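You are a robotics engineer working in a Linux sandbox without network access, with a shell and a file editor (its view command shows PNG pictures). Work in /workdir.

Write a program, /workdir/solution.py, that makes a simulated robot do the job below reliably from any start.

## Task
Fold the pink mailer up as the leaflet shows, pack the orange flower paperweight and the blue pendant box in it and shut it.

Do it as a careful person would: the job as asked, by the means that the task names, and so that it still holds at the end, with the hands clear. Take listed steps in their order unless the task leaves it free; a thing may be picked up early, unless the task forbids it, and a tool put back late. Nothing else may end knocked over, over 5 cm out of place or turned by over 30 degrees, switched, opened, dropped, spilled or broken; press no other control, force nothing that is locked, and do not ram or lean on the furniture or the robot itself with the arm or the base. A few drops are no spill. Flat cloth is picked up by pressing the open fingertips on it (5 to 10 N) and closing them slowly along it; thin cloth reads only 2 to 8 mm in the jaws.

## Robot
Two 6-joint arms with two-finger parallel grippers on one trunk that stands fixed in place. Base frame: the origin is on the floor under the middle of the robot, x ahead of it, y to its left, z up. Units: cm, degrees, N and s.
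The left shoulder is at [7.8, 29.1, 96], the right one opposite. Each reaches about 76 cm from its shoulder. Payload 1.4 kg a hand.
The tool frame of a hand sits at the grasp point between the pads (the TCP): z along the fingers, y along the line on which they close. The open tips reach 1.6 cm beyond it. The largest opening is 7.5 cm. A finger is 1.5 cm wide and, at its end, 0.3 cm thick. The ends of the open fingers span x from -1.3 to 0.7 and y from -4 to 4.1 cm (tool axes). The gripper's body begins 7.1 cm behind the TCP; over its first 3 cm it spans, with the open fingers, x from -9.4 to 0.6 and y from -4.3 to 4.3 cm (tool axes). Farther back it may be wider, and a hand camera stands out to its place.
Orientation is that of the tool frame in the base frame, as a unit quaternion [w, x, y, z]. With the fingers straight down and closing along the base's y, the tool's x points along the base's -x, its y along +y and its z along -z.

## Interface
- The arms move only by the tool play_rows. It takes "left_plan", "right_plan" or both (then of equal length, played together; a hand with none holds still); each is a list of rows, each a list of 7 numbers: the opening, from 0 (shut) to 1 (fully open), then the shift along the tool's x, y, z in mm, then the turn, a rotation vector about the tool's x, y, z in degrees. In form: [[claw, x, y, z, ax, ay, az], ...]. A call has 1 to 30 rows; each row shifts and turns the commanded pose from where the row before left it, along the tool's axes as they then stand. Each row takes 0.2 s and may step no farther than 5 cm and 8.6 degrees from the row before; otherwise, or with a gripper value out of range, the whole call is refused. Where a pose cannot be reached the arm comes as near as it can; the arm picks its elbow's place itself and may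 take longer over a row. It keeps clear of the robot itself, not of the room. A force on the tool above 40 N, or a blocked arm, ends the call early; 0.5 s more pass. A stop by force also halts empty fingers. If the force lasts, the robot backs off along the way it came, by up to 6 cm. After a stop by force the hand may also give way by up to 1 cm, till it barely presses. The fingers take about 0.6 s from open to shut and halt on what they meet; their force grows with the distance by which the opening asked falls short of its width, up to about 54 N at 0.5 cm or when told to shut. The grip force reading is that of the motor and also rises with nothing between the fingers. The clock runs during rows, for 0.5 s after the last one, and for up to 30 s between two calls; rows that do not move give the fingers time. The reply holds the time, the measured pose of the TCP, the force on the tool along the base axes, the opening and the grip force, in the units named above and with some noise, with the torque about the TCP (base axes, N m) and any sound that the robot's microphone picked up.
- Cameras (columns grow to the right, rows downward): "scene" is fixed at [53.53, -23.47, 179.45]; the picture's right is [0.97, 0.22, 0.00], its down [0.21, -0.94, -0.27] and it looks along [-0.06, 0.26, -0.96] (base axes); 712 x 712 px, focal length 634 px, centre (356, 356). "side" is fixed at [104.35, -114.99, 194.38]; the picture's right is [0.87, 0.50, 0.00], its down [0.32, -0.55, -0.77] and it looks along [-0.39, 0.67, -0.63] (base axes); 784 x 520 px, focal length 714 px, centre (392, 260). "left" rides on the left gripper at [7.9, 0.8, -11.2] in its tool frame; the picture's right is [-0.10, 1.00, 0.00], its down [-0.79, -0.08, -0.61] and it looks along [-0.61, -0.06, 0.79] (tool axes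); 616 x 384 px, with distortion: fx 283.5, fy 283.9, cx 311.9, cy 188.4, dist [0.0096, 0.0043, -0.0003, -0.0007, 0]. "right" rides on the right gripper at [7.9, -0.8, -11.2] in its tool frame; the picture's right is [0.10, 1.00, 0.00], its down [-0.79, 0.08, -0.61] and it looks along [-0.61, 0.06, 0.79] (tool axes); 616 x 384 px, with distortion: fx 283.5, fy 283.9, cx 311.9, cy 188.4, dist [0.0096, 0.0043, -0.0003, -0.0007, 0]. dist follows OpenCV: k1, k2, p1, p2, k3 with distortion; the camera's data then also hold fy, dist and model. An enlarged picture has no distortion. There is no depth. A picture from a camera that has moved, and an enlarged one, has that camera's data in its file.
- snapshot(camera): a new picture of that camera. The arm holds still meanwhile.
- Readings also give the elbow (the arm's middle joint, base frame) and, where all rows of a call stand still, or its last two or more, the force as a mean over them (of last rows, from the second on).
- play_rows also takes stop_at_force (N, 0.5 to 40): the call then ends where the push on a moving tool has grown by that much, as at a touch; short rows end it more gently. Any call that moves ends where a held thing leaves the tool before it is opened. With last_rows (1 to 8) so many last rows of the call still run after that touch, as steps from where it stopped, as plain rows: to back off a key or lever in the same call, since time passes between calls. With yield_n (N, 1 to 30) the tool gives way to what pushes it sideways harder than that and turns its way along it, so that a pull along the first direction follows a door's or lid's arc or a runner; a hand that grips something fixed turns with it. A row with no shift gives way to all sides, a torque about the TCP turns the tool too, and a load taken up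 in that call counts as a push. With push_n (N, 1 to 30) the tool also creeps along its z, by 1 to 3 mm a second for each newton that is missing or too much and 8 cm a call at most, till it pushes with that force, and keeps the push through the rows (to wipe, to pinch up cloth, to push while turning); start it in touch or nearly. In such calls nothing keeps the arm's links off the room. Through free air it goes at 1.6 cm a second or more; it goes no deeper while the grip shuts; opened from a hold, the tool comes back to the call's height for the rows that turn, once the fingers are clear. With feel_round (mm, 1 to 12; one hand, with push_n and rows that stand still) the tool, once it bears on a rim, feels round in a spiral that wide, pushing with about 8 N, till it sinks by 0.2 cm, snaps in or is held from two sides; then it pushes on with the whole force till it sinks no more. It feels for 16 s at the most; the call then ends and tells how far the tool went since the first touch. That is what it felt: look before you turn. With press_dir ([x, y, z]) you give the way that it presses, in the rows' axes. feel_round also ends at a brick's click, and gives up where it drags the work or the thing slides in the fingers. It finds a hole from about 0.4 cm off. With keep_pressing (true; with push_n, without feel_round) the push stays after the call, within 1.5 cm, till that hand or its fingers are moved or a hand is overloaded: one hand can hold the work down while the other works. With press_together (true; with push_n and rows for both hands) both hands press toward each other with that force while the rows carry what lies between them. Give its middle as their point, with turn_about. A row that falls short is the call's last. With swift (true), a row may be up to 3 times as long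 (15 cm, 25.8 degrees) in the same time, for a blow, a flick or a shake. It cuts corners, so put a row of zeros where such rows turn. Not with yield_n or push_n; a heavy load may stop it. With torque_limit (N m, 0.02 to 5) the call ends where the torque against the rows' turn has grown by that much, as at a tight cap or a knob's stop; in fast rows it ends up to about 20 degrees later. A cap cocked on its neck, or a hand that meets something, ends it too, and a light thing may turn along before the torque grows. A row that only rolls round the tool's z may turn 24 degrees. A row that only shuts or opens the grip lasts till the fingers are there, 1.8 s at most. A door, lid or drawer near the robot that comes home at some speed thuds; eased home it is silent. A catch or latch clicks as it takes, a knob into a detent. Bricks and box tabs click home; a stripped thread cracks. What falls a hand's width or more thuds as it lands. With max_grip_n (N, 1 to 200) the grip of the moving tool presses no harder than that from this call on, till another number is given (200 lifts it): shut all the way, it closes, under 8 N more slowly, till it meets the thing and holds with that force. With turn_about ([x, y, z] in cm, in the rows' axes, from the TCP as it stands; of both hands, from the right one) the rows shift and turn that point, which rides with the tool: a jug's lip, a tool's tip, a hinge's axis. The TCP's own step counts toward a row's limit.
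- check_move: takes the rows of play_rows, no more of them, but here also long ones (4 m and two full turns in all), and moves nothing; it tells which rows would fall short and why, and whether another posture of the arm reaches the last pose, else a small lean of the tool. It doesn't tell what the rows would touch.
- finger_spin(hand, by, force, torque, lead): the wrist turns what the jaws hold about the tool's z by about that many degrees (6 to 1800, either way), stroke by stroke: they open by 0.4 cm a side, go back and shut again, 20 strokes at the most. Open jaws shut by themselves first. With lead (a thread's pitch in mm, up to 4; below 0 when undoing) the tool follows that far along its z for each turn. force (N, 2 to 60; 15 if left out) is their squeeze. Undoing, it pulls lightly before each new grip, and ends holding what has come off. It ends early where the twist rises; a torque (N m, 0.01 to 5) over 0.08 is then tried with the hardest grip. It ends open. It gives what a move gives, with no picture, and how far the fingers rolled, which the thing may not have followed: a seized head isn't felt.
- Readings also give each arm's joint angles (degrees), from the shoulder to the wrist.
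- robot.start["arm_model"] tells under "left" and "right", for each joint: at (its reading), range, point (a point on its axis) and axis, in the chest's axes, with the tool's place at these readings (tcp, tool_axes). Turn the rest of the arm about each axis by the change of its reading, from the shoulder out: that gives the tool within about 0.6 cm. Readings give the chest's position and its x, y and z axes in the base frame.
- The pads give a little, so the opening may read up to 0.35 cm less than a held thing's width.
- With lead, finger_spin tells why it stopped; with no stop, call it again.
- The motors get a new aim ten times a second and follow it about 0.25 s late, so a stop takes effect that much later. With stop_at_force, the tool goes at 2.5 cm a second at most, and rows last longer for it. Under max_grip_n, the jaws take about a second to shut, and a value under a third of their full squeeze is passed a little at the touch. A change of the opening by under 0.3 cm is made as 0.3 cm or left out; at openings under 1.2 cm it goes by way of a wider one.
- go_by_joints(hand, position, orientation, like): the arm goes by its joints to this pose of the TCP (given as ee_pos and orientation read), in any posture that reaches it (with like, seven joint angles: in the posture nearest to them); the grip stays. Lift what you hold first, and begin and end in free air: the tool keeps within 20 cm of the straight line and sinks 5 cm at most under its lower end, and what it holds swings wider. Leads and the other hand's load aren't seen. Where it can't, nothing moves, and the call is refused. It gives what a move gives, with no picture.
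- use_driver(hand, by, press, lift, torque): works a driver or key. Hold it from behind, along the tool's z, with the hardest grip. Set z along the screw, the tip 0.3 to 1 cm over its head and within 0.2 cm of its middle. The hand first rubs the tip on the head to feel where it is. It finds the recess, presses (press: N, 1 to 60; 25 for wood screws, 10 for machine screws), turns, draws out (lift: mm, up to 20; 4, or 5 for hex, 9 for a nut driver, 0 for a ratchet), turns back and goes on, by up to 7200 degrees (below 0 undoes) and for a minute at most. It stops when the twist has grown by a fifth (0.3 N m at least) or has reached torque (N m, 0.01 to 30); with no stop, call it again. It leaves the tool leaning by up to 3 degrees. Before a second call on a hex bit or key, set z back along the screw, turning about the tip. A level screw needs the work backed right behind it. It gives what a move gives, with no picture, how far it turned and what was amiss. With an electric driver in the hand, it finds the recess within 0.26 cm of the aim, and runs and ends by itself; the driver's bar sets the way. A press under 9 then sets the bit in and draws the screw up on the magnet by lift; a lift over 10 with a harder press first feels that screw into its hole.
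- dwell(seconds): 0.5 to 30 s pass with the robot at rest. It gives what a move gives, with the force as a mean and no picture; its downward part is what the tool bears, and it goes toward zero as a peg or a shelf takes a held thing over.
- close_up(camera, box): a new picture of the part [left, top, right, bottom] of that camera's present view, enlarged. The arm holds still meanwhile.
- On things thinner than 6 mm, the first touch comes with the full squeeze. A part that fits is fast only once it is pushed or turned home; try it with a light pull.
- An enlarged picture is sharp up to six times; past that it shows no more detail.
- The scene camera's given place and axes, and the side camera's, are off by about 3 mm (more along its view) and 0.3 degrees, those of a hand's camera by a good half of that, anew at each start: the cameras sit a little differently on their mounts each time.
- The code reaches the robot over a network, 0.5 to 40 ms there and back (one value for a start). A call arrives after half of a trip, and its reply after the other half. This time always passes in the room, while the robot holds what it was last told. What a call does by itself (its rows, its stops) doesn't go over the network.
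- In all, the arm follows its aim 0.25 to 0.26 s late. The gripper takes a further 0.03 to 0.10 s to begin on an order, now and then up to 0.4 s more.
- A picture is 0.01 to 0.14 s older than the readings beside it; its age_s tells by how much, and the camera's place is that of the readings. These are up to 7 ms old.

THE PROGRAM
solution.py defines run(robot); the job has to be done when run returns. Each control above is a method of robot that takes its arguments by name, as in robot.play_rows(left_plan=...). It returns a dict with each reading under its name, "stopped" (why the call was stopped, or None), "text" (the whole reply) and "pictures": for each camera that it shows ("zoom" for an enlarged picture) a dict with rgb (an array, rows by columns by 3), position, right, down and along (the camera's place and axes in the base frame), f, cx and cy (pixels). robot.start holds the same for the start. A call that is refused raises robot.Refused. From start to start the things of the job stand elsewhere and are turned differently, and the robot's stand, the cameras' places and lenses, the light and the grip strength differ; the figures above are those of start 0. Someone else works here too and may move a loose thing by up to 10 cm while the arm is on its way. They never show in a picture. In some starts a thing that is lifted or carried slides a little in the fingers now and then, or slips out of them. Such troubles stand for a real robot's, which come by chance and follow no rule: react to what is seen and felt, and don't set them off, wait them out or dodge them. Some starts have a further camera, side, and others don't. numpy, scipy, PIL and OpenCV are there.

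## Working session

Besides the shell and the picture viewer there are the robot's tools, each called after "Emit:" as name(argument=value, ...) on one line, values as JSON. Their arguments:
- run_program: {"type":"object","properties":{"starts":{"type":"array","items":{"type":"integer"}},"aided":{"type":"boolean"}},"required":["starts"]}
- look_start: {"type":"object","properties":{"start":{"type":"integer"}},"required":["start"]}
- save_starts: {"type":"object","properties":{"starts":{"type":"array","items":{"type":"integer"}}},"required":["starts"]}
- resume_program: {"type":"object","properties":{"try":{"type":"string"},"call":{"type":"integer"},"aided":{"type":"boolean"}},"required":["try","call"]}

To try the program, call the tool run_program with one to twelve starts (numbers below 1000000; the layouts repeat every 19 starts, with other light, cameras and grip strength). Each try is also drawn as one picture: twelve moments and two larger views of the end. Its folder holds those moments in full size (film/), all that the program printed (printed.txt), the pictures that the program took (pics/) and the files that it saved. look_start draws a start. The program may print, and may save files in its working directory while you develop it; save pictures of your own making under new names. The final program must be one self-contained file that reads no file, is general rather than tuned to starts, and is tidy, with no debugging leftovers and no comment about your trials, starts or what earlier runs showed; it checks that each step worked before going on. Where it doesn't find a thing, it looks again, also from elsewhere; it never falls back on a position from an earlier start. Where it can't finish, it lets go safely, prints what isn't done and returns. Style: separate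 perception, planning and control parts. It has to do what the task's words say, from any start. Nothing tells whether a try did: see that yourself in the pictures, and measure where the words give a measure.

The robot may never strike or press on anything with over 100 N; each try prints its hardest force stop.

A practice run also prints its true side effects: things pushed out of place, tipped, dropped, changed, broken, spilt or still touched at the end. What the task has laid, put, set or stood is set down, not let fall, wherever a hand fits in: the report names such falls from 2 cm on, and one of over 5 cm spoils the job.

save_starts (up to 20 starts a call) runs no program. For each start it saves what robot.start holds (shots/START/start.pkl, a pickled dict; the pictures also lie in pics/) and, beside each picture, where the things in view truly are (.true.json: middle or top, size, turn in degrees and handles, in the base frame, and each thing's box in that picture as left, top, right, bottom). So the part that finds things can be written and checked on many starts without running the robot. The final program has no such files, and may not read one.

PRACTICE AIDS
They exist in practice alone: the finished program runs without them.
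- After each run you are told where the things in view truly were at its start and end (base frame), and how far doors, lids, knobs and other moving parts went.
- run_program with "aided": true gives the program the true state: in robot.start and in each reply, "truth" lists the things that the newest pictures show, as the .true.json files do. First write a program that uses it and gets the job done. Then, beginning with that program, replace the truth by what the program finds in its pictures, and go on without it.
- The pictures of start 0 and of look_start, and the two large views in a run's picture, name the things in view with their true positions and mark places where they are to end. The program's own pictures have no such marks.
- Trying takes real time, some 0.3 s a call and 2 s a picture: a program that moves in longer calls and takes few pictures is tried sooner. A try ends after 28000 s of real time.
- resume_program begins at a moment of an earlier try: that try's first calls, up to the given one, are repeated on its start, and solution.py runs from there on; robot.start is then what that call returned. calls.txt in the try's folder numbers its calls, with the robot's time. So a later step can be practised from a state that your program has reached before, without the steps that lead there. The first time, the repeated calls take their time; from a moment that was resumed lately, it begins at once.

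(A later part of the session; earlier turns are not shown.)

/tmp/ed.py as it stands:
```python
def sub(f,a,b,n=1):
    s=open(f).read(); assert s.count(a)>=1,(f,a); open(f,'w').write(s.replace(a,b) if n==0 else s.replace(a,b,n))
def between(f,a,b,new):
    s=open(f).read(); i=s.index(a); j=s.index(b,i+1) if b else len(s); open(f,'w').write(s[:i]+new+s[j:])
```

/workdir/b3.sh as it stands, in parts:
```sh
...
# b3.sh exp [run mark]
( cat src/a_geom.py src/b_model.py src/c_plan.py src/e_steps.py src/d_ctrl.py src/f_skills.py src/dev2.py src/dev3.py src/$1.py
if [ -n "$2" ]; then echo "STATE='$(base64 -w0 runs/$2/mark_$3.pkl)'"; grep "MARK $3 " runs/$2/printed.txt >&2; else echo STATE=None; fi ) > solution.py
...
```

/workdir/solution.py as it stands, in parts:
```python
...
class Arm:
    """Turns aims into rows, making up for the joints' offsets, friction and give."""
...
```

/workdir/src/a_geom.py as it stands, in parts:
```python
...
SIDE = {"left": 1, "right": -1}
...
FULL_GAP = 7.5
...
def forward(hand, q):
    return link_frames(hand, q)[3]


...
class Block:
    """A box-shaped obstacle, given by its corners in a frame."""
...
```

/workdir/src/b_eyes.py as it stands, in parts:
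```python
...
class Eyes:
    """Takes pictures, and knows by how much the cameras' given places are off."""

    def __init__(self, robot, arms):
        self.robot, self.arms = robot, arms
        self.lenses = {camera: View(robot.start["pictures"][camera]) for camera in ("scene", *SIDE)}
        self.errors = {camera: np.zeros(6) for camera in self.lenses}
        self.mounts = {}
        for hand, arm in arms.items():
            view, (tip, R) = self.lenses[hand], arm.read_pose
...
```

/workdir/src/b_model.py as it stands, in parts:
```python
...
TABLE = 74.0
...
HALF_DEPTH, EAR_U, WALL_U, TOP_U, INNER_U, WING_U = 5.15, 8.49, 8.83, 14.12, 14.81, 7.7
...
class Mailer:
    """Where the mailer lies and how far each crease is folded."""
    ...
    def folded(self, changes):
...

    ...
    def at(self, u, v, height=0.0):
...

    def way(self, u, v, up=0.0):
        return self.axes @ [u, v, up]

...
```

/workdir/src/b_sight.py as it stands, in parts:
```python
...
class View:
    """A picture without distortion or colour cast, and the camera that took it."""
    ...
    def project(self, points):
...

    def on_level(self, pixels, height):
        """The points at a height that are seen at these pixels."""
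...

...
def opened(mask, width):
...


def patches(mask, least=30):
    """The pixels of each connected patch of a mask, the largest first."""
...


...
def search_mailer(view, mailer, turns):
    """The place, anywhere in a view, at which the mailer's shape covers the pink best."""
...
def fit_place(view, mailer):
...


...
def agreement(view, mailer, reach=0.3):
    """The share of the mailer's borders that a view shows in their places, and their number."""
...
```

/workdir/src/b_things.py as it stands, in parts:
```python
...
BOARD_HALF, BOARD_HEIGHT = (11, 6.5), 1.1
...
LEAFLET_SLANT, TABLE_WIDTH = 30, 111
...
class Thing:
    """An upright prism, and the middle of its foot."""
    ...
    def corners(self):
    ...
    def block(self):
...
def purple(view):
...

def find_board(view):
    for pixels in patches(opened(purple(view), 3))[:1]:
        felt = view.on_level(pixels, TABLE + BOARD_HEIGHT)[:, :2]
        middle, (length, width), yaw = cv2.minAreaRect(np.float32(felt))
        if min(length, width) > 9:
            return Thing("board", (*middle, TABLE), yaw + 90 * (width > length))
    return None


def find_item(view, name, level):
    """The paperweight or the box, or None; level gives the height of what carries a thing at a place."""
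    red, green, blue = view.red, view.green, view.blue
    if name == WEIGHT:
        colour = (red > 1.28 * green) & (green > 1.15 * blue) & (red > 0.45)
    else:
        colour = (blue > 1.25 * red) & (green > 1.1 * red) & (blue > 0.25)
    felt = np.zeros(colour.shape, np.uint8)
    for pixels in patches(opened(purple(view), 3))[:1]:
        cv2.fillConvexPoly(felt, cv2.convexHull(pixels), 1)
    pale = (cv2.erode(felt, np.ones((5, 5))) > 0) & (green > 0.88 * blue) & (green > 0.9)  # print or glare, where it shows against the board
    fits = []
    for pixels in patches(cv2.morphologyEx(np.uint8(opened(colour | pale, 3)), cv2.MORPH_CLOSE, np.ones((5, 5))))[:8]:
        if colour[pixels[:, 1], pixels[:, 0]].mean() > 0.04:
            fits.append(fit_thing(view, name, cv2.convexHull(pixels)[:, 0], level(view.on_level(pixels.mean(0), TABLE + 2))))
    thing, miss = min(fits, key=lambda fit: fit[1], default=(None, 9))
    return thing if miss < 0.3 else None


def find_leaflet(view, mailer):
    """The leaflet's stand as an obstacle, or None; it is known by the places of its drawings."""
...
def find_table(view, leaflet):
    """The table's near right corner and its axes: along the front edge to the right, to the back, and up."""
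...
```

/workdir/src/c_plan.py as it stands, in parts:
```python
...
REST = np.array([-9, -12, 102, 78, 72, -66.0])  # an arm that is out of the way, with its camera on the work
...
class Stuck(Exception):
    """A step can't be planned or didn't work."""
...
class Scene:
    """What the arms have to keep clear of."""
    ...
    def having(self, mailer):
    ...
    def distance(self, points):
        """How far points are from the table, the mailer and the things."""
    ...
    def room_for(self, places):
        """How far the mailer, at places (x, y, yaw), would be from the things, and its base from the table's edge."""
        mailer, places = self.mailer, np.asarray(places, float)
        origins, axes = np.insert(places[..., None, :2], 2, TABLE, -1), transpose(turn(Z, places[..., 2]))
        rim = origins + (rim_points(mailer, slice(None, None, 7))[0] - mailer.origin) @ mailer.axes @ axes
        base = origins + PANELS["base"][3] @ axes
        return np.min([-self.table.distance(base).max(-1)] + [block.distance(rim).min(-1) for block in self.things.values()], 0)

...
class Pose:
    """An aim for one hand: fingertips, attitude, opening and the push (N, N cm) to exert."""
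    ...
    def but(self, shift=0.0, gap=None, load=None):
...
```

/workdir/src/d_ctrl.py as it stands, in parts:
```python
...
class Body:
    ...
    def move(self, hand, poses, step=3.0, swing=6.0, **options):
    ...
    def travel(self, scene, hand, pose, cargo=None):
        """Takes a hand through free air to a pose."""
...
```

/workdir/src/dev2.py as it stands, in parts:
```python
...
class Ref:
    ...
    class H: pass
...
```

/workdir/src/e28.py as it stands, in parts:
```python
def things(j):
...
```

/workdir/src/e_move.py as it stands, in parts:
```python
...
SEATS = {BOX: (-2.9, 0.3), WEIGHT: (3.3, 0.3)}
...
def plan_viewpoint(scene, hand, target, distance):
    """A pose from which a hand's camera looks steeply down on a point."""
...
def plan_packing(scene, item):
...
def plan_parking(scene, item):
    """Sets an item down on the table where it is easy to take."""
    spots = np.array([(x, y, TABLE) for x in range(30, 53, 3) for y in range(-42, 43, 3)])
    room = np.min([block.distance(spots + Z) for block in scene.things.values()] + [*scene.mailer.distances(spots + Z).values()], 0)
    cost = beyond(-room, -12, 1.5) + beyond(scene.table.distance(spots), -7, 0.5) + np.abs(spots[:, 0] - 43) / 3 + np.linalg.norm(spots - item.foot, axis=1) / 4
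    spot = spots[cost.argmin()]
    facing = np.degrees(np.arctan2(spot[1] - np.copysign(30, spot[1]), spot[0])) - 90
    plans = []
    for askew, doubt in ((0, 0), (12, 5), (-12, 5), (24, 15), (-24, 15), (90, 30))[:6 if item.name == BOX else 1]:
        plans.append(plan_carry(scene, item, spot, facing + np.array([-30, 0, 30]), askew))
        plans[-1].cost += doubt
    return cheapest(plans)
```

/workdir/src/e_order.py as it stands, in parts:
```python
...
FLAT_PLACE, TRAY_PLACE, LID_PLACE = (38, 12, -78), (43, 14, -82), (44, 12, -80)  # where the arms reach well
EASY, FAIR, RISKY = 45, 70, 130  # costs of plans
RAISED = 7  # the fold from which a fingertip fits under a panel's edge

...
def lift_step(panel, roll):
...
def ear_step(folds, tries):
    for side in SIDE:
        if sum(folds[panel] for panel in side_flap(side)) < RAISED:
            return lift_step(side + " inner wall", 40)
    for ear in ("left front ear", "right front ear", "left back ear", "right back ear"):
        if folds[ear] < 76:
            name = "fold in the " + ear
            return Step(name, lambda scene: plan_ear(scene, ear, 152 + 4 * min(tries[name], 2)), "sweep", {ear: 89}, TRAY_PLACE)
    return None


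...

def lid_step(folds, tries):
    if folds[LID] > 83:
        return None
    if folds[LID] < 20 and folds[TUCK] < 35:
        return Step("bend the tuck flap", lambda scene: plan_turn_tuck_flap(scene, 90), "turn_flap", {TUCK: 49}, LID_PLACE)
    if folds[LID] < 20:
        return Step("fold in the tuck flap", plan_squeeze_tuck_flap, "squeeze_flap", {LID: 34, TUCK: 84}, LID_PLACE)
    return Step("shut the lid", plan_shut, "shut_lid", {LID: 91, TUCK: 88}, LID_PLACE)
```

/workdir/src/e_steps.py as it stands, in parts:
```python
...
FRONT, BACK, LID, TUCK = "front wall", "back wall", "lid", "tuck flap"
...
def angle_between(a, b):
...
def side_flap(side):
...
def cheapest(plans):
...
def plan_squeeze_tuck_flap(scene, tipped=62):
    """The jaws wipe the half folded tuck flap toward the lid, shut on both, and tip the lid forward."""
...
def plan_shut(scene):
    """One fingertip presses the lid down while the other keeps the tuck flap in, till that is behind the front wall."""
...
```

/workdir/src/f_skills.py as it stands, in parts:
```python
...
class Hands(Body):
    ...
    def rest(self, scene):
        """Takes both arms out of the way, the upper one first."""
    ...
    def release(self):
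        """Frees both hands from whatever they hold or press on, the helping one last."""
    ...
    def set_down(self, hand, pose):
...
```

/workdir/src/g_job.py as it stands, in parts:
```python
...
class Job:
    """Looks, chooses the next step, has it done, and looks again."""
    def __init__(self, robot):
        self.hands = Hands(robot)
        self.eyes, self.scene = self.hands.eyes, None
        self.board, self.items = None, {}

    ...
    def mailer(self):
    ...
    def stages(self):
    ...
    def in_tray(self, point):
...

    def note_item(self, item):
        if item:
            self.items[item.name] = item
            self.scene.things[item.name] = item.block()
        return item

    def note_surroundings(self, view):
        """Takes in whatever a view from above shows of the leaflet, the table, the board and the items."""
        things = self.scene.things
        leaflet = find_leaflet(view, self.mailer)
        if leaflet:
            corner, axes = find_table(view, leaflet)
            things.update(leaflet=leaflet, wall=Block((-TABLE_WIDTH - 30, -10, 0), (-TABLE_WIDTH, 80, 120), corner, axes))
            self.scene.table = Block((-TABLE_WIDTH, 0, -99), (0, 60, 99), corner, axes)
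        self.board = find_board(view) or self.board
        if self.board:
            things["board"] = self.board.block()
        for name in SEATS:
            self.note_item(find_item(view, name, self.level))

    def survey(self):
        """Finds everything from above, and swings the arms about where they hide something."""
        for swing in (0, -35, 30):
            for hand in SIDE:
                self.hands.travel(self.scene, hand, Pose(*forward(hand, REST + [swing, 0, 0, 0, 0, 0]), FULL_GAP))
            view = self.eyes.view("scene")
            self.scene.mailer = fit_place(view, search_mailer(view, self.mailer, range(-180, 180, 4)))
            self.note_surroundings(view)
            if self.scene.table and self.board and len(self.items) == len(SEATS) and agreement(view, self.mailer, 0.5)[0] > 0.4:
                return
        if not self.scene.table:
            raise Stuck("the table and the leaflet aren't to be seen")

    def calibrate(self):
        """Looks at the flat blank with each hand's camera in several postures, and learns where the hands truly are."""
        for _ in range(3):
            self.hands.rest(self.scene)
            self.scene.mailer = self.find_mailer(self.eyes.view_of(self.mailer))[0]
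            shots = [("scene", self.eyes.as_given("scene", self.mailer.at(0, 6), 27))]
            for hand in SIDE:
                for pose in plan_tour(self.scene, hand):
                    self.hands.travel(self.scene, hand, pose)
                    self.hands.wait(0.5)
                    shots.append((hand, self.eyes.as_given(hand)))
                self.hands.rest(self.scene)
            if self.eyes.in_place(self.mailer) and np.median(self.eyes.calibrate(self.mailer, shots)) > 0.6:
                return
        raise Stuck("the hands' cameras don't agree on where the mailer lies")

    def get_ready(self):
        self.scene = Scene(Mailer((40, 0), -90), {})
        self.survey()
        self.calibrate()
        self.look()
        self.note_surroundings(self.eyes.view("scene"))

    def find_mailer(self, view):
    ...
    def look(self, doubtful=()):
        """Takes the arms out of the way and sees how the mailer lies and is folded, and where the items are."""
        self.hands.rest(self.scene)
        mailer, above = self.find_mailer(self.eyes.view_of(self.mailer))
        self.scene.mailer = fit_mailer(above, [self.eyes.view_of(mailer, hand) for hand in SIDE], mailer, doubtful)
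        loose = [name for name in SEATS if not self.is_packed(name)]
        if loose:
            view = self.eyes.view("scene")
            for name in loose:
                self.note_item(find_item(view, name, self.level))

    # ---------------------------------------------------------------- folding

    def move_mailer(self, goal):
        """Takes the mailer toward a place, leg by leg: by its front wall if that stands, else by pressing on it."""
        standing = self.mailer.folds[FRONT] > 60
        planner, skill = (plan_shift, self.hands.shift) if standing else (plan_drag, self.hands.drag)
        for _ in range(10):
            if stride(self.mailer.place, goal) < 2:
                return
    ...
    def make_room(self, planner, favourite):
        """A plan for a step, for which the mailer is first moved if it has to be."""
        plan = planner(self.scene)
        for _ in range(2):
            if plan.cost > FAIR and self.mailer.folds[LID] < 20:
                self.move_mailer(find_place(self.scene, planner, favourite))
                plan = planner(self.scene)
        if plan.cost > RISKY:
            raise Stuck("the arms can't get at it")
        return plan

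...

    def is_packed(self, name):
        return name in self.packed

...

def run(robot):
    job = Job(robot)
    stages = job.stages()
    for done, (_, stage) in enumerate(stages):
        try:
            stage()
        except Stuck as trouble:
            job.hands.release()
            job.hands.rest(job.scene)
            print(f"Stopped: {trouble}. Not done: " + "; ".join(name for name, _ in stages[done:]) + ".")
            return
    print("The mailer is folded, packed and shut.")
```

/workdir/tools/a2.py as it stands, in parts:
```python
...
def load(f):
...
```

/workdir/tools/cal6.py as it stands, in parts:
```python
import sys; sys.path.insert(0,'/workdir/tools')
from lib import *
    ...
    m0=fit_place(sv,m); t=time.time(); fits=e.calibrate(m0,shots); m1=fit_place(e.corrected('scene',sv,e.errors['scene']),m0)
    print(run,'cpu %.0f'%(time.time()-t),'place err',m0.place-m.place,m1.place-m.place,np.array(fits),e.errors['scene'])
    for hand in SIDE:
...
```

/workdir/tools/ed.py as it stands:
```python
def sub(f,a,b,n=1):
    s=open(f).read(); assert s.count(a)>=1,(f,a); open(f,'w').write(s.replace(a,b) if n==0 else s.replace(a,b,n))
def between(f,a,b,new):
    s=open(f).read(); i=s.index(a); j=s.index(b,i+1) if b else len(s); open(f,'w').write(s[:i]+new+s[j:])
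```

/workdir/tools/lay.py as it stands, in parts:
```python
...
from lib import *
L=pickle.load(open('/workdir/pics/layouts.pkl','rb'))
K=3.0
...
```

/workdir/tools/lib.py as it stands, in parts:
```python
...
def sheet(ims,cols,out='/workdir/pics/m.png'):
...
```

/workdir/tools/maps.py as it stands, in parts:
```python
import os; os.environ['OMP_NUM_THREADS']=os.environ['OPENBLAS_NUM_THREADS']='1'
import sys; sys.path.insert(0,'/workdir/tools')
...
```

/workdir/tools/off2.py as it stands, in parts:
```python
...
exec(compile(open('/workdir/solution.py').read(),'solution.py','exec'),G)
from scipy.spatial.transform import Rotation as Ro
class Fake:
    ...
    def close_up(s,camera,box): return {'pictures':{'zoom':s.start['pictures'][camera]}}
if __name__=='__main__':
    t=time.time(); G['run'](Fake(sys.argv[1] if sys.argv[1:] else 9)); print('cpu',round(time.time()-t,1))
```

```bash
cd /workdir; python3 - <<'EOF'
import sys; sys.path.insert(0,'tools')
from ed import *
f='src/g_job.py'
sub(f,"self.board, self.items = None, {}","self.board, self.items, self.packed = None, {}, set()")
between(f,"    def note_item(","    def calibrate(",'''    def note_item(self, item):
        if item and (not self.scene.table or self.scene.table.distance(item.foot) < 0):
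            self.items[item.name] = item
            self.scene.things[item.name] = item.block()
            return item
        return None

    def note_loose_things(self, view):
        """Takes in whatever a view from above shows of the board and the items that aren't packed."""
        self.board = find_board(view, self.board)
        if self.board:
            self.scene.things["board"] = self.board.block()
        for name in SEATS.keys() - self.packed:
            self.note_item(find_item(view, name, self.level))

    def note_furniture(self, view):
        leaflet = find_leaflet(view, self.mailer)
        if leaflet:
            corner, axes = find_table(view, leaflet)
            self.scene.things.update(leaflet=leaflet, wall=Block((-TABLE_WIDTH - 30, -10, 0), (-TABLE_WIDTH, 80, 120), corner, axes))
            self.scene.table = Block((-TABLE_WIDTH, 0, -99), (0, 60, 99), corner, axes)

    def views_from_above(self):
        """Views of the whole table, with the arms at rest and then swung either way."""
        for swing in (0, -35, 30):
            for hand in SIDE:
                self.hands.travel(self.scene, hand, Pose(*forward(hand, REST + [swing, 0, 0, 0, 0, 0]), FULL_GAP))
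            yield self.eyes.view("scene")

    def views_of(self, point):
        """Ever more views of a place, and then of the whole table."""
        yield self.eyes.view("scene", point, 16)
        for hand in SIDE:
            plan = plan_viewpoint(self.scene, hand, point, 30)
            if plan.cost < FAIR:
                self.hands.travel(self.scene, hand, plan.poses[0])
                view = self.eyes.view(hand)
                self.hands.rest(self.scene)
                yield view
        yield from self.views_from_above()

    def locate(self, name, near):
        """Looks for an item till it is seen."""
        for view in self.views_of(near):
            if self.note_item(find_item(view, name, self.level)):
                self.hands.rest(self.scene)
                return self.items[name]
        raise Stuck(f"the {name} isn't to be seen")

    def survey(self):
        """Finds everything from above."""
        for view in self.views_from_above():
            self.scene.mailer = fit_place(view, search_mailer(view, self.mailer, range(-180, 180, 4)))
            self.note_furniture(view)
            self.note_loose_things(view)
            if self.scene.table and self.board and len(self.items) == len(SEATS) and agreement(view, self.mailer, 0.5)[0] > 0.4:
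                return
        if not self.scene.table:
            raise Stuck("the table and the leaflet aren't to be seen")

''')
sub(f,'''        self.look()
        self.note_surroundings(self.eyes.view("scene"))
''','''        self.look()
''')
between(f,"        loose = [name for name in SEATS if not self.is_packed","    # ---------------------------------------------------------------- folding",'''        if len(self.packed) < len(SEATS):
            self.note_loose_things(self.eyes.view("scene"))

''')
sub(f,"if plan.cost > FAIR and self.mailer.folds[LID] < 20:","if plan.cost > FAIR:")
between(f,"    def is_packed(","def run(",'''    def is_packed(self, item):
        return all(self.in_tray(corner) for corner in item.corners())

    def next_carry(self, loose):
        """The plan that brings an item into the tray, or first to a place from which that is easier."""
        def planner(scene):
            plan = cheapest(plan_packing(scene, item) for item in loose)
            return plan if plan.cost < EASY else cheapest([plan, plan_parking(scene, plan.item)])

        return self.make_room(planner, TRAY_PLACE)

    def pack(self):
        """Carries the items into the tray till both are seen lying in it."""
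        places = {name: (self.items.get(name) or self.board or self.scene.table).foot for name in SEATS}
        for attempt in range(12):
            items = [self.locate(name, place) for name, place in places.items()]
            places = {item.name: item.foot for item in items}
            loose = [item for item in items if not self.is_packed(item)]
            if not loose:
                self.packed.update(SEATS)
                for name in SEATS:
                    del self.scene.things[name]
                return
            self.hands.wary = attempt < 8
            try:
                plan = self.next_carry(loose)
                self.hands.carry(self.scene, plan, self.level)
                places[plan.item.name] = plan.foot
                del self.scene.things[plan.item.name]
            except Stuck as trouble:
                print(f"Trying to pack: {trouble}")
                self.hands.release()
            self.look()
        raise Stuck("failed to pack " + " and ".join(item.name for item in loose))


''')
sub(f,"places = {name: (self.items.get(name) or self.board or self.scene.table).foot for name in SEATS}","places = {name: self.items[name].foot if name in self.items else self.mailer.origin for name in SEATS}")
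sub(f,"self.board, self.items, self.packed = None, {}, set()","self.board, self.items, self.packed = None, {}, False")
sub(f,"for name in SEATS.keys() - self.packed:","for name in SEATS:")
sub(f,"if len(self.packed) < len(SEATS):","if not self.packed:")
sub(f,"self.packed.update(SEATS)","self.packed = True")
sub(f,"of the board and the items that aren't packed","of the board and the items")
f='src/b_things.py'
between(f,"def find_board(","def find_item(",'''def find_board(view, known=None):
    """The board that the items are offered on; the known one if what shows of it still fits that."""
    for pixels in patches(opened(purple(view), 3))[:1]:
        felt = view.on_level(pixels, TABLE + BOARD_HEIGHT)
        middle, (length, width), yaw = cv2.minAreaRect(np.float32(felt[:, :2]))
        if min(length, width) > 9 and not (known and known.block().distance(felt).max() < 0.6):
            return Thing("board", (*middle, TABLE), yaw + 90 * (width > length))
    return known


''')
f='src/c_plan.py'
sub(f,'''        return np.min([-self.table.distance(base).max(-1)] + [block.distance(rim).min(-1) for block in self.things.values()], 0)''',
'''        outside = [block for block in self.things.values() if np.linalg.norm(block.centre - mailer.origin) > WALL_U]
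        return np.min([-self.table.distance(base).max(-1)] + [block.distance(rim).min(-1) for block in outside], 0)''')
f='src/e_move.py'
sub(f,'''        plans[-1].cost += doubt
    return cheapest(plans)
''','''        plans[-1].cost += doubt
    plan = cheapest(plans)
    turned = plan.poses[3].R @ plan.poses[1].R.T @ item.axes
    parked = Thing(item.name, spot, np.degrees(np.arctan2(turned[1, 0], turned[0, 0])))
    plan.cost = max(plan.cost, plan_packing(scene, parked).cost) + 15
    return plan
''')
f='src/e_order.py'
sub(f,'''        if sum(folds[panel] for panel in side_flap(side)) < RAISED:
            return lift_step(inner, 40)
        if folds[outer] < 80 or folds[top] + folds[inner] < 160 or side not in locked and tries[name] < 2:''','''        if folds[outer] + folds[top] + folds[inner] < RAISED:
            return lift_step(inner, 40)
        if folds[outer] < 75 or side not in locked and (tries[name] < 2 or folds[top] + folds[inner] < 160):''')
sub(f,'''def lid_step(folds, tries):''','''def plan_tuck_flap_before_shutting(scene):
    """The mailer is hard to move once its lid is tipped, so its place has to do for shutting too."""
    plan = plan_squeeze_tuck_flap(scene)
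    plan.cost = max(plan.cost, plan_shut(scene.having(scene.mailer.folded(TIPPED))).cost)
    return plan


def lid_step(folds, tries):''')
sub(f,'''plan_squeeze_tuck_flap, "squeeze_flap", {LID: 34, TUCK: 84}, LID_PLACE)''','''plan_tuck_flap_before_shutting, "squeeze_flap", TIPPED, LID_PLACE)''')
sub(f,"RAISED = 7 ","TIPPED = {LID: 34, TUCK: 84}\nRAISED = 7 ")
EOF
cat > tools/dry.py <<'EOF'
"""planning-only run: dry.py layouts..."""
import os; os.environ['OMP_NUM_THREADS']=os.environ['OPENBLAS_NUM_THREADS']='1'
import sys; sys.path.insert(0,'/workdir/tools')
from lib import *
import io,contextlib,traceback
L=pickle.load(open('/workdir/pics/layouts.pkl','rb'))
src=open('/workdir/tools/off2.py').read(); exec(src[src.index('from scipy'):src.index('if __name__')])
def scene_of(s):
    o,yaw,b,leaf,(corner,axes),items=L[s]; lb=Block((0,0,0),(1,1,1)); lb.__dict__.update(leaf)
    sc=Scene(Mailer(o,yaw),dict(leaflet=lb,wall=Block((-TABLE_WIDTH-30,-10,0),(-TABLE_WIDTH,80,120),corner,axes),board=Thing('board',*b).block()),Block((-TABLE_WIDTH,0,-99),(0,60,99),corner,axes))
    its={k:Thing(k,*v) for k,v in items.items()}; sc.things.update({k:v.block() for k,v in its.items()}); return sc,Thing('board',*b),its
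class Dry(Job):
    def get_ready(s): s.scene,s.board,s.items=scene_of(s.n); s.eyes.in_place=lambda m:True; s.hands.rest(s.scene)
    def look(s,doubtful=()):
        s.hands.rest(s.scene)
        if not s.packed:
            for i in s.items.values(): s.note_item(i)
        if any(np.abs(a.aim_joints-REST).max()>1 for a in s.hands.arms.values()): print('   NOT AT REST')
    def locate(s,name,near): return s.items[name]
    def move_mailer(s,goal):
        a=s.mailer; Job.move_mailer(s,goal); print('   moved',a.place,'->',s.mailer.place,'goal',goal)
        for k,i in s.items.items():
            if np.linalg.norm(i.foot-a.origin)<6 and not s.packed: s.note_item(Thing(k,s.mailer.at(*((i.foot-a.origin)@a.axes)),i.yaw+s.mailer.yaw-a.yaw))
    def attempt(s,step): s.name=step.name; Job.attempt(s,step)
    def make_room(s,planner,fav):
        t=time.process_time(); p=Job.make_room(s,planner,fav); print(' ',getattr(getattr(p,'item',0),'name',s.name),p.hand,round(p.cost),'!!' if p.cost>FAIR else '','cpu %.0f'%(time.process_time()-t)); return p
def one(n):
    out=open(f'/tmp/dry_{n}.txt','w',buffering=1)
    with contextlib.redirect_stdout(out):
        t=time.process_time(); r=Fake(n); job=Dry(r); job.n=n; job.name=''; H=job.hands
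        read=Arm.read
        def carry(scene,plan,level):
            above,take,over,put=plan.poses; hand=plan.hand; H.travel(scene,hand,above); H.arms[hand].gap=plan.width; H.travel(plan.others,hand,over.but(gap=0),plan.cargo); H.set_down(hand,put)
            T=put.R@take.R.T@plan.item.axes; job.note_item(Thing(plan.item.name,plan.foot,np.degrees(np.arctan2(T[1,0],T[0,0])))); print('   carried to',plan.foot,'lean',angle_between(-take.R[:,2],Z).round())
        H.carry=carry
        fs=H.fold_side
        def fold_side(sc,p): fs(sc,p); H.locked.add(p.hand)
        H.fold_side=fold_side; H.push_along=lambda hand,poses,*a:H.move(hand,poses); H.steer=lambda hand,poses,*a,**k:H.move(hand,poses)
        for name,stage in job.stages():
            try: stage()
            except Stuck as e: print('STUCK',name,e); break
            except Exception: traceback.print_exc(file=out); break
        print('END',n,'cpu %.0f'%(time.process_time()-t))
if __name__=='__main__':
    import multiprocessing as mp
    with mp.Pool(2) as p: p.map(one,[int(a) for a in sys.argv[1:]] or range(19),1)
EOF
timeout 550 python3 tools/dry.py 9 1; cat /tmp/dry_9.txt /tmp/dry_1.txt
```

```text
  raise the edge of the front wall left 17  cpu 0
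  fold up the front wall right 21  cpu 6
  raise the edge of the left back ear left 1  cpu 0
  fold the back wall to 52 degrees left 27  cpu 1
  fold the back wall to 88 degrees left 49  cpu 2
  raise the edge of the left inner wall left 1  cpu 0
  raise the edge of the right inner wall left 1  cpu 0
  fold in the left front ear left 4  cpu 1
  fold in the right front ear right 6  cpu 1
  fold in the left back ear left 14  cpu 3
  fold in the right back ear right 35  cpu 1
  roll in the right side right 27  cpu 0
  roll in the left side left 47  cpu 0
  orange flower paperweight left 21  cpu 1
   carried to [42.4  18.19 74.3 ] lean 50.0
  blue pendant box right 25  cpu 4
   carried to [45.  0. 74.] lean 35.0
  blue pendant box left 10  cpu 0
   carried to [41.93 24.37 74.3 ] lean 30.0
  bend the left lid wing left 16  cpu 0
  fold in the left lid wing left 12  cpu 0
   moved [ 41.85  21.46 -85.66] -> [ 44.  12. -80.] goal [ 44.  12. -80.]
  bend the right lid wing right 22  cpu 1
  fold in the right lid wing right 20  cpu 0
  bend the tuck flap right 15  cpu 0
  fold in the tuck flap left 5  cpu 0
  shut the lid left 1  cpu 0
END 9 cpu 32
  raise the edge of the front wall left 1  cpu 0
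  fold up the front wall right 15  cpu 7
  raise the edge of the left back ear left 7  cpu 0
  fold the back wall to 52 degrees left 2  cpu 1
  fold the back wall to 88 degrees left 24  cpu 2
  raise the edge of the left inner wall left 4  cpu 0
  raise the edge of the right inner wall right 4  cpu 0
  fold in the left front ear left 7  cpu 1
  fold in the right front ear right 4  cpu 1
  fold in the left back ear left 8  cpu 2
   moved [ 38.35   5.78 -63.98] -> [ 43.  14. -82.] goal [ 43.  14. -82.]
  fold in the right back ear right 38  cpu 5
  roll in the right side right 36  cpu 0
  roll in the left side left 48  cpu 0
  orange flower paperweight right 11  cpu 1
   carried to [43.76 10.77 74.3 ] lean 35.0
   moved [ 43.  14. -82.] -> [  45.    2. -106.] goal [  45    2 -106]
   moved [  45.    2. -106.] -> [ 39.   8. -66.] goal [ 39   8 -66]
Trying to pack: the arms can't get at it
   moved [ 39.   8. -66.] -> [  45.    2. -106.] goal [  45    2 -106]
   moved [  45.    2. -106.] -> [ 39.   8. -66.] goal [ 39   8 -66]
Trying to pack: the arms can't get at it
   moved [ 39.   8. -66.] -> [  45.    2. -106.] goal [  45    2 -106]
   moved [  45.    2. -106.] -> [ 39.   8. -66.] goal [ 39   8 -66]
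Trying to pack: the arms can't get at it
```

```bash
cd /workdir; pkill -f dry.py; python3 - <<'EOF'
import sys; sys.path.insert(0,'tools')
from ed import *
sub('tools/dry.py',"""        t=time.process_time(); p=Job.make_room(s,planner,fav);""","""        t=time.process_time()
        try: p=Job.make_room(s,planner,fav)
        except Stuck: pickle.dump((s.mailer.place,s.mailer.folds),open(f'/tmp/stuck_{s.n}.pkl','wb')); raise KeyError('cannot '+s.name)
        pass;""")
sub('tools/dry.py',"except Exception: traceback","except KeyError as e: print('CANNOT',name,e); continue\n            except Exception: traceback")
sub('tools/dry.py',"        for name,stage in job.stages():\n","        for name,stage in job.stages():\n            if 'pack' in name and os.environ.get('NOPACK'): job.packed=True; [job.scene.things.pop(k) for k in SEATS]; continue\n")
EOF
NOPACK=1 timeout 570 python3 tools/dry.py; for s in $(seq 0 18); do echo "== $s"; grep -v "cpu [0-9]$" /tmp/dry_$s.txt; grep '!!' /tmp/dry_$s.txt; done
```

```text
== 0
   moved [ 38.74  13.57 -58.12] -> [ 36.   9. -78.] goal [ 36.   9. -78.]
   moved [ 36.   9. -78.] -> [ 41.  17. -82.] goal [ 41.  17. -82.]
END 0 cpu 32
== 1
   moved [ 38.35   5.78 -63.98] -> [ 43.  14. -82.] goal [ 43.  14. -82.]
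END 1 cpu 26
== 2
   moved [ 32.61  17.43 -14.29] -> [ 34.  18. -78.] goal [ 34.  18. -78.]
   moved [ 34.  18. -78.] -> [ 41.  17. -82.] goal [ 41.  17. -82.]
END 2 cpu 29
== 3
   moved [ 41.7   17.94 -62.31] -> [ 43.  14. -82.] goal [ 43.  14. -82.]
   moved [ 43.  14. -82.] -> [ 43.  20. -82.] goal [ 43.  20. -82.]
   moved [ 43.  20. -82.] -> [ 44.  12. -80.] goal [ 44.  12. -80.]
END 3 cpu 30
== 4
   moved [ 32.55  10.58 -62.74] -> [ 42.  21. -94.] goal [ 42.  21. -94.]
  fold up the front wall right 28  cpu 55
   moved [ 42.  21. -94.] -> [ 32.  12. -70.] goal [ 32.  12. -70.]
   moved [ 32.  12. -70.] -> [ 36.  15. -86.] goal [ 36.  15. -86.]
   moved [ 36.  15. -86.] -> [ 41.  23. -82.] goal [ 41.  23. -82.]
   moved [ 41.  23. -82.] -> [ 40.  12. -80.] goal [ 40.  12. -80.]
END 4 cpu 82
== 5
   moved [  35.11   20.38 -127.38] -> [ 27.36  16.44 -98.28] goal [ 26.  15. -94.]
   moved [ 27.36  16.44 -98.28] -> [ 40.  18. -70.] goal [ 40.  18. -70.]
   moved [ 40.  18. -70.] -> [ 41.  20. -82.] goal [ 41.  20. -82.]
   moved [ 41.  20. -82.] -> [ 44.  12. -80.] goal [ 44.  12. -80.]
END 5 cpu 34
== 6
   moved [  38.54   16.44 -102.66] -> [ 37.  20. -82.] goal [ 37.  20. -82.]
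   moved [ 37.  20. -82.] -> [ 43.  14. -82.] goal [ 43.  14. -82.]
END 6 cpu 25
== 7
   moved [  48.86   22.32 -104.73] -> [ 40.  18. -78.] goal [ 40.  18. -78.]
END 7 cpu 27
== 8
   moved [ 32.41  13.86 -72.6 ] -> [ 38.   9. -70.] goal [ 38.   9. -70.]
  fold up the front wall right 22  cpu 48
   moved [ 38.   9. -70.] -> [ 43.  11. -82.] goal [ 43.  11. -82.]
END 8 cpu 65
== 9
   moved [ 41.85  21.46 -85.66] -> [ 44.  12. -80.] goal [ 44.  12. -80.]
END 9 cpu 24
== 10
   moved [ 26.7   -7.2  -59.36] -> [ 38.  24. -62.] goal [ 38.  24. -62.]
  fold up the front wall right 15  cpu 31
   moved [ 38.  24. -62.] -> [ 27.86   8.27 -82.49] goal [ 28.   6. -86.]
  fold the back wall to 52 degrees left 38  cpu 10
   moved [ 27.86   8.27 -82.49] -> [ 34.   9. -78.] goal [ 34.   9. -78.]
   moved [ 34.   9. -78.] -> [ 39.  14. -82.] goal [ 39.  14. -82.]
   moved [ 39.  14. -82.] -> [ 43.   8. -82.] goal [ 43.   8. -82.]
END 10 cpu 63
== 11
   moved [ 30.48  11.65 -20.15] -> [ 30.  12. -78.] goal [ 30.  12. -78.]
   moved [ 30.  12. -78.] -> [ 36.  15. -94.] goal [ 36.  15. -94.]
  fold the back wall to 88 degrees left 51  cpu 13
   moved [ 36.  15. -94.] -> [ 41.  23. -82.] goal [ 41.  23. -82.]
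   moved [ 41.  23. -82.] -> [ 43.  14. -82.] goal [ 43.  14. -82.]
END 11 cpu 42
== 12
   moved [ 32.42  11.41 -56.67] -> [ 30.   6. -46.] goal [ 30.   6. -46.]
  fold up the front wall right 47  cpu 170
   moved [ 30.   6. -46.] -> [ 34.   6. -70.] goal [ 34.   6. -70.]
   moved [ 34.   6. -70.] -> [ 34.   6. -70.] goal [ 34.   6. -70.]
CANNOT fold up the back wall 'cannot fold the back wall to 52 degrees'
   moved [ 34.   6. -70.] -> [ 33.   2. -58.] goal [ 33.   2. -58.]
   moved [ 33.   2. -58.] -> [ 33.   2. -58.] goal [ 33.   2. -58.]
CANNOT fold in the ears 'cannot fold in the left back ear'
   moved [ 33.   2. -58.] -> [ 35.   8. -74.] goal [ 35.   8. -74.]
   moved [ 35.   8. -74.] -> [ 35.   8. -74.] goal [ 35.   8. -74.]
CANNOT roll in the sides 'cannot roll in the right side'
   moved [ 35.   8. -74.] -> [ 32.   6. -80.] goal [ 32.   6. -80.]
   moved [ 32.   6. -80.] -> [ 32.   6. -80.] goal [ 32.   6. -80.]
CANNOT fold in the lid's wings 'cannot bend the left lid wing'
   moved [ 32.   6. -80.] -> [  32.   15. -112.] goal [  32.   15. -112.]
   moved [  32.   15. -112.] -> [  32.   15. -112.] goal [  32.   15. -112.]
CANNOT tuck the lid in 'cannot bend the tuck flap'
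END 12 cpu 297
== 13
   moved [ 37.44  20.51 -64.26] -> [ 37.  20. -82.] goal [ 37.  20. -82.]
   moved [ 37.  20. -82.] -> [ 43.  14. -82.] goal [ 43.  14. -82.]
END 13 cpu 33
== 14
   moved [ 22.63   9.07 -50.24] -> [ 26.   9. -54.] goal [ 26.   9. -54.]
   moved [ 26.   9. -54.] -> [ 30.  18. -46.] goal [ 30.  18. -46.]
  fold up the front wall right 46  cpu 138
   moved [ 30.  18. -46.] -> [ 27.49  20.84 -68.77] goal [  26.   21. -110.]
   moved [ 27.49  20.84 -68.77] -> [ 27.49  20.84 -68.77] goal [  26.   21. -110.]
CANNOT fold up the back wall 'cannot fold the back wall to 52 degrees'
   moved [ 27.49  20.84 -68.77] -> [ 31.  20. -58.] goal [ 31.  20. -58.]
   moved [ 31.  20. -58.] -> [ 31.  20. -58.] goal [ 31.  20. -58.]
CANNOT fold in the ears 'cannot fold in the left front ear'
   moved [ 31.  20. -58.] -> [ 31.  20. -58.] goal [ 31.  20. -58.]
   moved [ 31.  20. -58.] -> [ 31.  20. -58.] goal [ 31.  20. -58.]
CANNOT roll in the sides 'cannot roll in the right side'
   moved [ 31.  20. -58.] -> [ 31.  20. -58.] goal [ 31.  20. -58.]
   moved [ 31.  20. -58.] -> [ 31.  20. -58.] goal [ 31.  20. -58.]
CANNOT fold in the lid's wings 'cannot bend the left lid wing'
   moved [ 31.  20. -58.] -> [ 31.  20. -58.] goal [ 31.  20. -58.]
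   moved [ 31.  20. -58.] -> [ 31.  20. -58.] goal [ 31.  20. -58.]
CANNOT tuck the lid in 'cannot bend the tuck flap'
END 14 cpu 181
== 15
   moved [ 30.56  13.02 -17.87] -> [ 22.87  19.38 -53.69] goal [  26.   18. -102.]
   moved [ 22.87  19.38 -53.69] -> [ 22.87  19.38 -53.69] goal [  26.   18. -102.]
CANNOT fold up the back wall 'cannot fold the back wall to 52 degrees'
   moved [ 22.87  19.38 -53.69] -> [ 24.51  17.37 -62.92] goal [ 26.  15. -86.]
   moved [ 24.51  17.37 -62.92] -> [ 24.51  17.37 -62.92] goal [ 26.  15. -86.]
CANNOT fold in the ears 'cannot raise the edge of the left inner wall'
   moved [ 24.51  17.37 -62.92] -> [ 24.51  17.37 -62.92] goal [ 24.51  17.37 -62.92]
   moved [ 24.51  17.37 -62.92] -> [ 24.51  17.37 -62.92] goal [ 24.51  17.37 -62.92]
CANNOT roll in the sides 'cannot roll in the right side'
   moved [ 24.51  17.37 -62.92] -> [ 24.51  17.37 -62.92] goal [ 24.51  17.37 -62.92]
   moved [ 24.51  17.37 -62.92] -> [ 24.51  17.37 -62.92] goal [ 24.51  17.37 -62.92]
CANNOT fold in the lid's wings 'cannot bend the left lid wing'
   moved [ 24.51  17.37 -62.92] -> [ 24.51  17.37 -62.92] goal [ 24.51  17.37 -62.92]
   moved [ 24.51  17.37 -62.92] -> [ 24.51  17.37 -62.92] goal [ 24.51  17.37 -62.92]
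CANNOT tuck the lid in 'cannot bend the tuck flap'
END 15 cpu 36
== 16
   moved [ 27.09  10.24 -45.72] -> [ 36.  12. -62.] goal [ 36.  12. -62.]
  fold up the front wall right 30  cpu 52
   moved [ 36.  12. -62.] -> [ 38.  12. -78.] goal [ 38.  12. -78.]
== 17
   moved [38.09  9.63 -7.01] -> [ 32.   9. -78.] goal [ 32.   9. -78.]
   moved [ 32.   9. -78.] -> [ 34.   6. -86.] goal [ 34.   6. -86.]
== 18grep: /tmp/dry_18.txt: No such file or directory
grep: /tmp/dry_18.txt: No such file or directory
```

```bash
cd /workdir; pkill -f dry.py; cat tools/lay.py; python3 - <<'EOF'
import sys; sys.path.insert(0,'/workdir/tools')
from lib import *
ims=[]
for s in (5,10,12,14,15,11):
    d=pickle.load(open(f'shots/{s}/start.pkl','rb')); im=d['pictures']['scene']['rgb'][...,::-1].copy(); v=View(d['pictures']['scene'])
    for x in range(20,61,10):
        for y in range(-30,41,10):
            p=np.int32(v.project(np.array([x,y,74.]))); cv2.circle(im,tuple(map(int,p)),2,(0,0,255) if (x,y)!=(40,10) else (0,160,0),-1)
    cv2.putText(im,str(s),(10,30),0,1,(0,0,255),2); ims.append(im[:560,60:660])
sheet(ims,3)
EOF
```

```text
import sys; sys.path.insert(0,'/workdir/tools')
from lib import *
L=pickle.load(open('/workdir/pics/layouts.pkl','rb'))
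K=3.0
def px(P): P=np.asarray(P,float); return np.int32(np.stack([(55-P[...,1])*K,(95-P[...,0])*K],-1))
def canvas(s):
    im=np.full((int(95*K),int(125*K),3),200,np.uint8); o,yaw,(bf,by),lf,(c,ax),items=L[s]
    cv2.fillPoly(im,[px([c,c-113*ax[:,0],c-113*ax[:,0]+70*ax[:,1],c+70*ax[:,1]])],(255,255,255))
    cv2.rectangle(im,tuple(px([16.4,43])),tuple(px([0,-43])),(90,90,90),1)
    cv2.fillPoly(im,[px(Thing('board',bf,by).corners()[::2])],(200,120,170))
    for n,(f,y) in items.items(): cv2.fillPoly(im,[px(Thing(n,f,y).corners()[::2])],(0,140,255) if n==WEIGHT else (255,80,0))
    b=Block((0,0,0),(1,1,1)); b.__dict__.update(lf); foot=b.centre-b.axes@(b.half*[0,1,1]); top=foot+b.axes[:,2]*31
    cv2.polylines(im,[px([foot-21*b.axes[:,0],foot+21*b.axes[:,0],top+21*b.axes[:,0],top-21*b.axes[:,0]])],True,(0,120,0),2)
    for y in(30,-30): cv2.circle(im,tuple(px([6,y])),4,(0,0,0),-1)
    cv2.putText(im,str(s),(5,20),0,.7,(0,0,0),2); return im
def put(im,m,col=(180,150,255),fill=True):
    for n,(o,a) in m.frames().items():
        p=[px(o+PANELS[n][3]@a.T)]
        if fill: cv2.fillPoly(im,p,col)
        cv2.polylines(im,p,True,(120,60,160) if fill else col,1)
if __name__=='__main__':
    ims=[]
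    for s in range(19):
        im=canvas(s); put(im,Mailer(L[s][0],L[s][1])); put(im,Mailer((41,10),-85),(0,0,255),False); ims.append(im)
    sheet(ims,5)
```

View /workdir/pics/m.png

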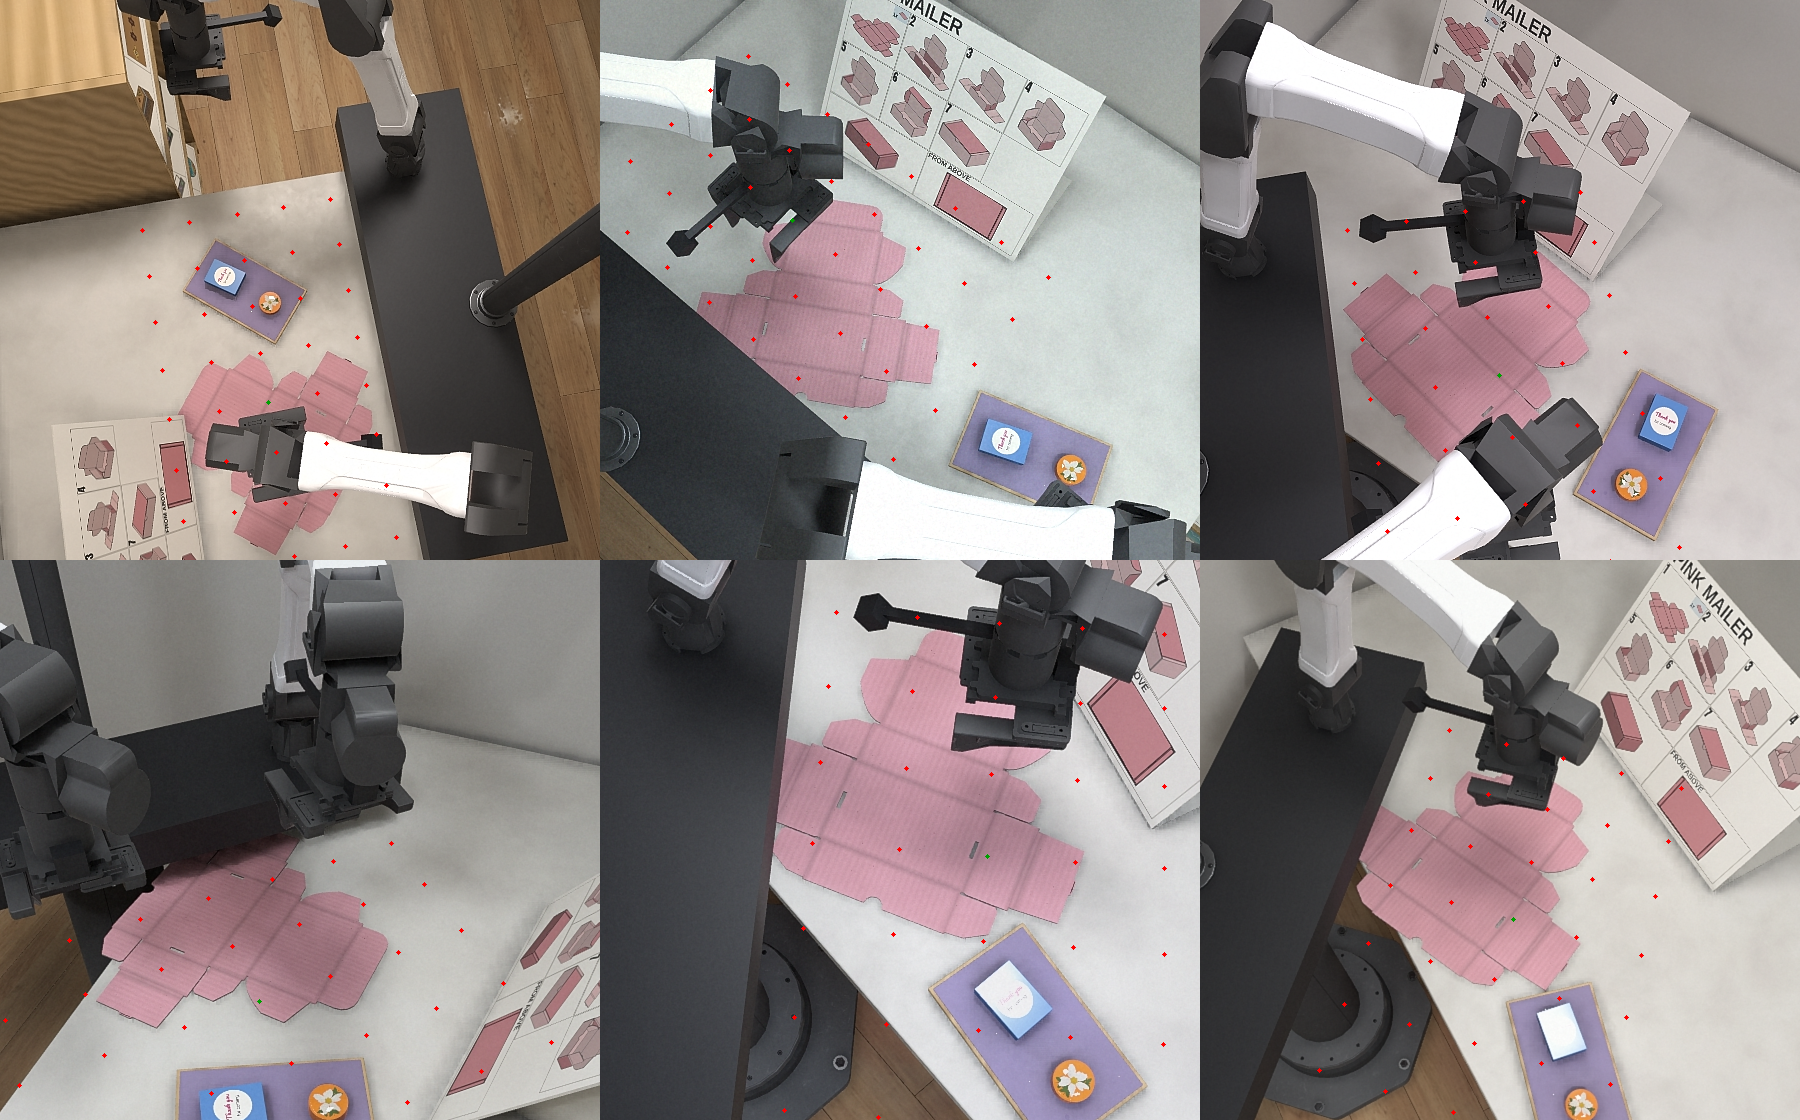

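```bash
cd /workdir; python3 - <<'EOF'
import sys; sys.path.insert(0,'/workdir/tools')
from lib import *
L=pickle.load(open('pics/layouts.pkl','rb'))
for s in (12,14):
    p=sorted(glob.glob(f'runs/081_start{s}/mark_*.pkl'))[-1]
    n,T,d=pickle.loads(zlib.decompress(open(p,'rb').read())); job=G['_load'](d,None); sc=job.scene
    t=sc.table; corner=t.centre+t.axes@(t.half*[1,-1,0]); print(s,corner,L[s][4][0],sc.things['leaflet'].centre,L[s][3]['centre'])
    o,yaw,b,lf,tab,items=L[s]; L[s]=(o,yaw,b,dict(sc.things['leaflet'].__dict__),(corner,t.axes),items)
pickle.dump(L,open('pics/layouts.pkl','wb'))
EOF
cd tools; python3 lay.py
```

```text
Traceback (most recent call last):
  File "<stdin>", line 6, in <module>
  File "/workdir/src/dev2.py", line 35, in _load
    return U(io.BytesIO(data)).load()
           ~~~~~~~~~~~~~~~~~~~~~~~~^^
  File "/workdir/src/dev2.py", line 34, in persistent_load
    h=H(); h.obj=object.__new__(globals()[k[1]]); return h
                                ~~~~~~~~~^^^^^^
KeyError: 'DevJob'
```

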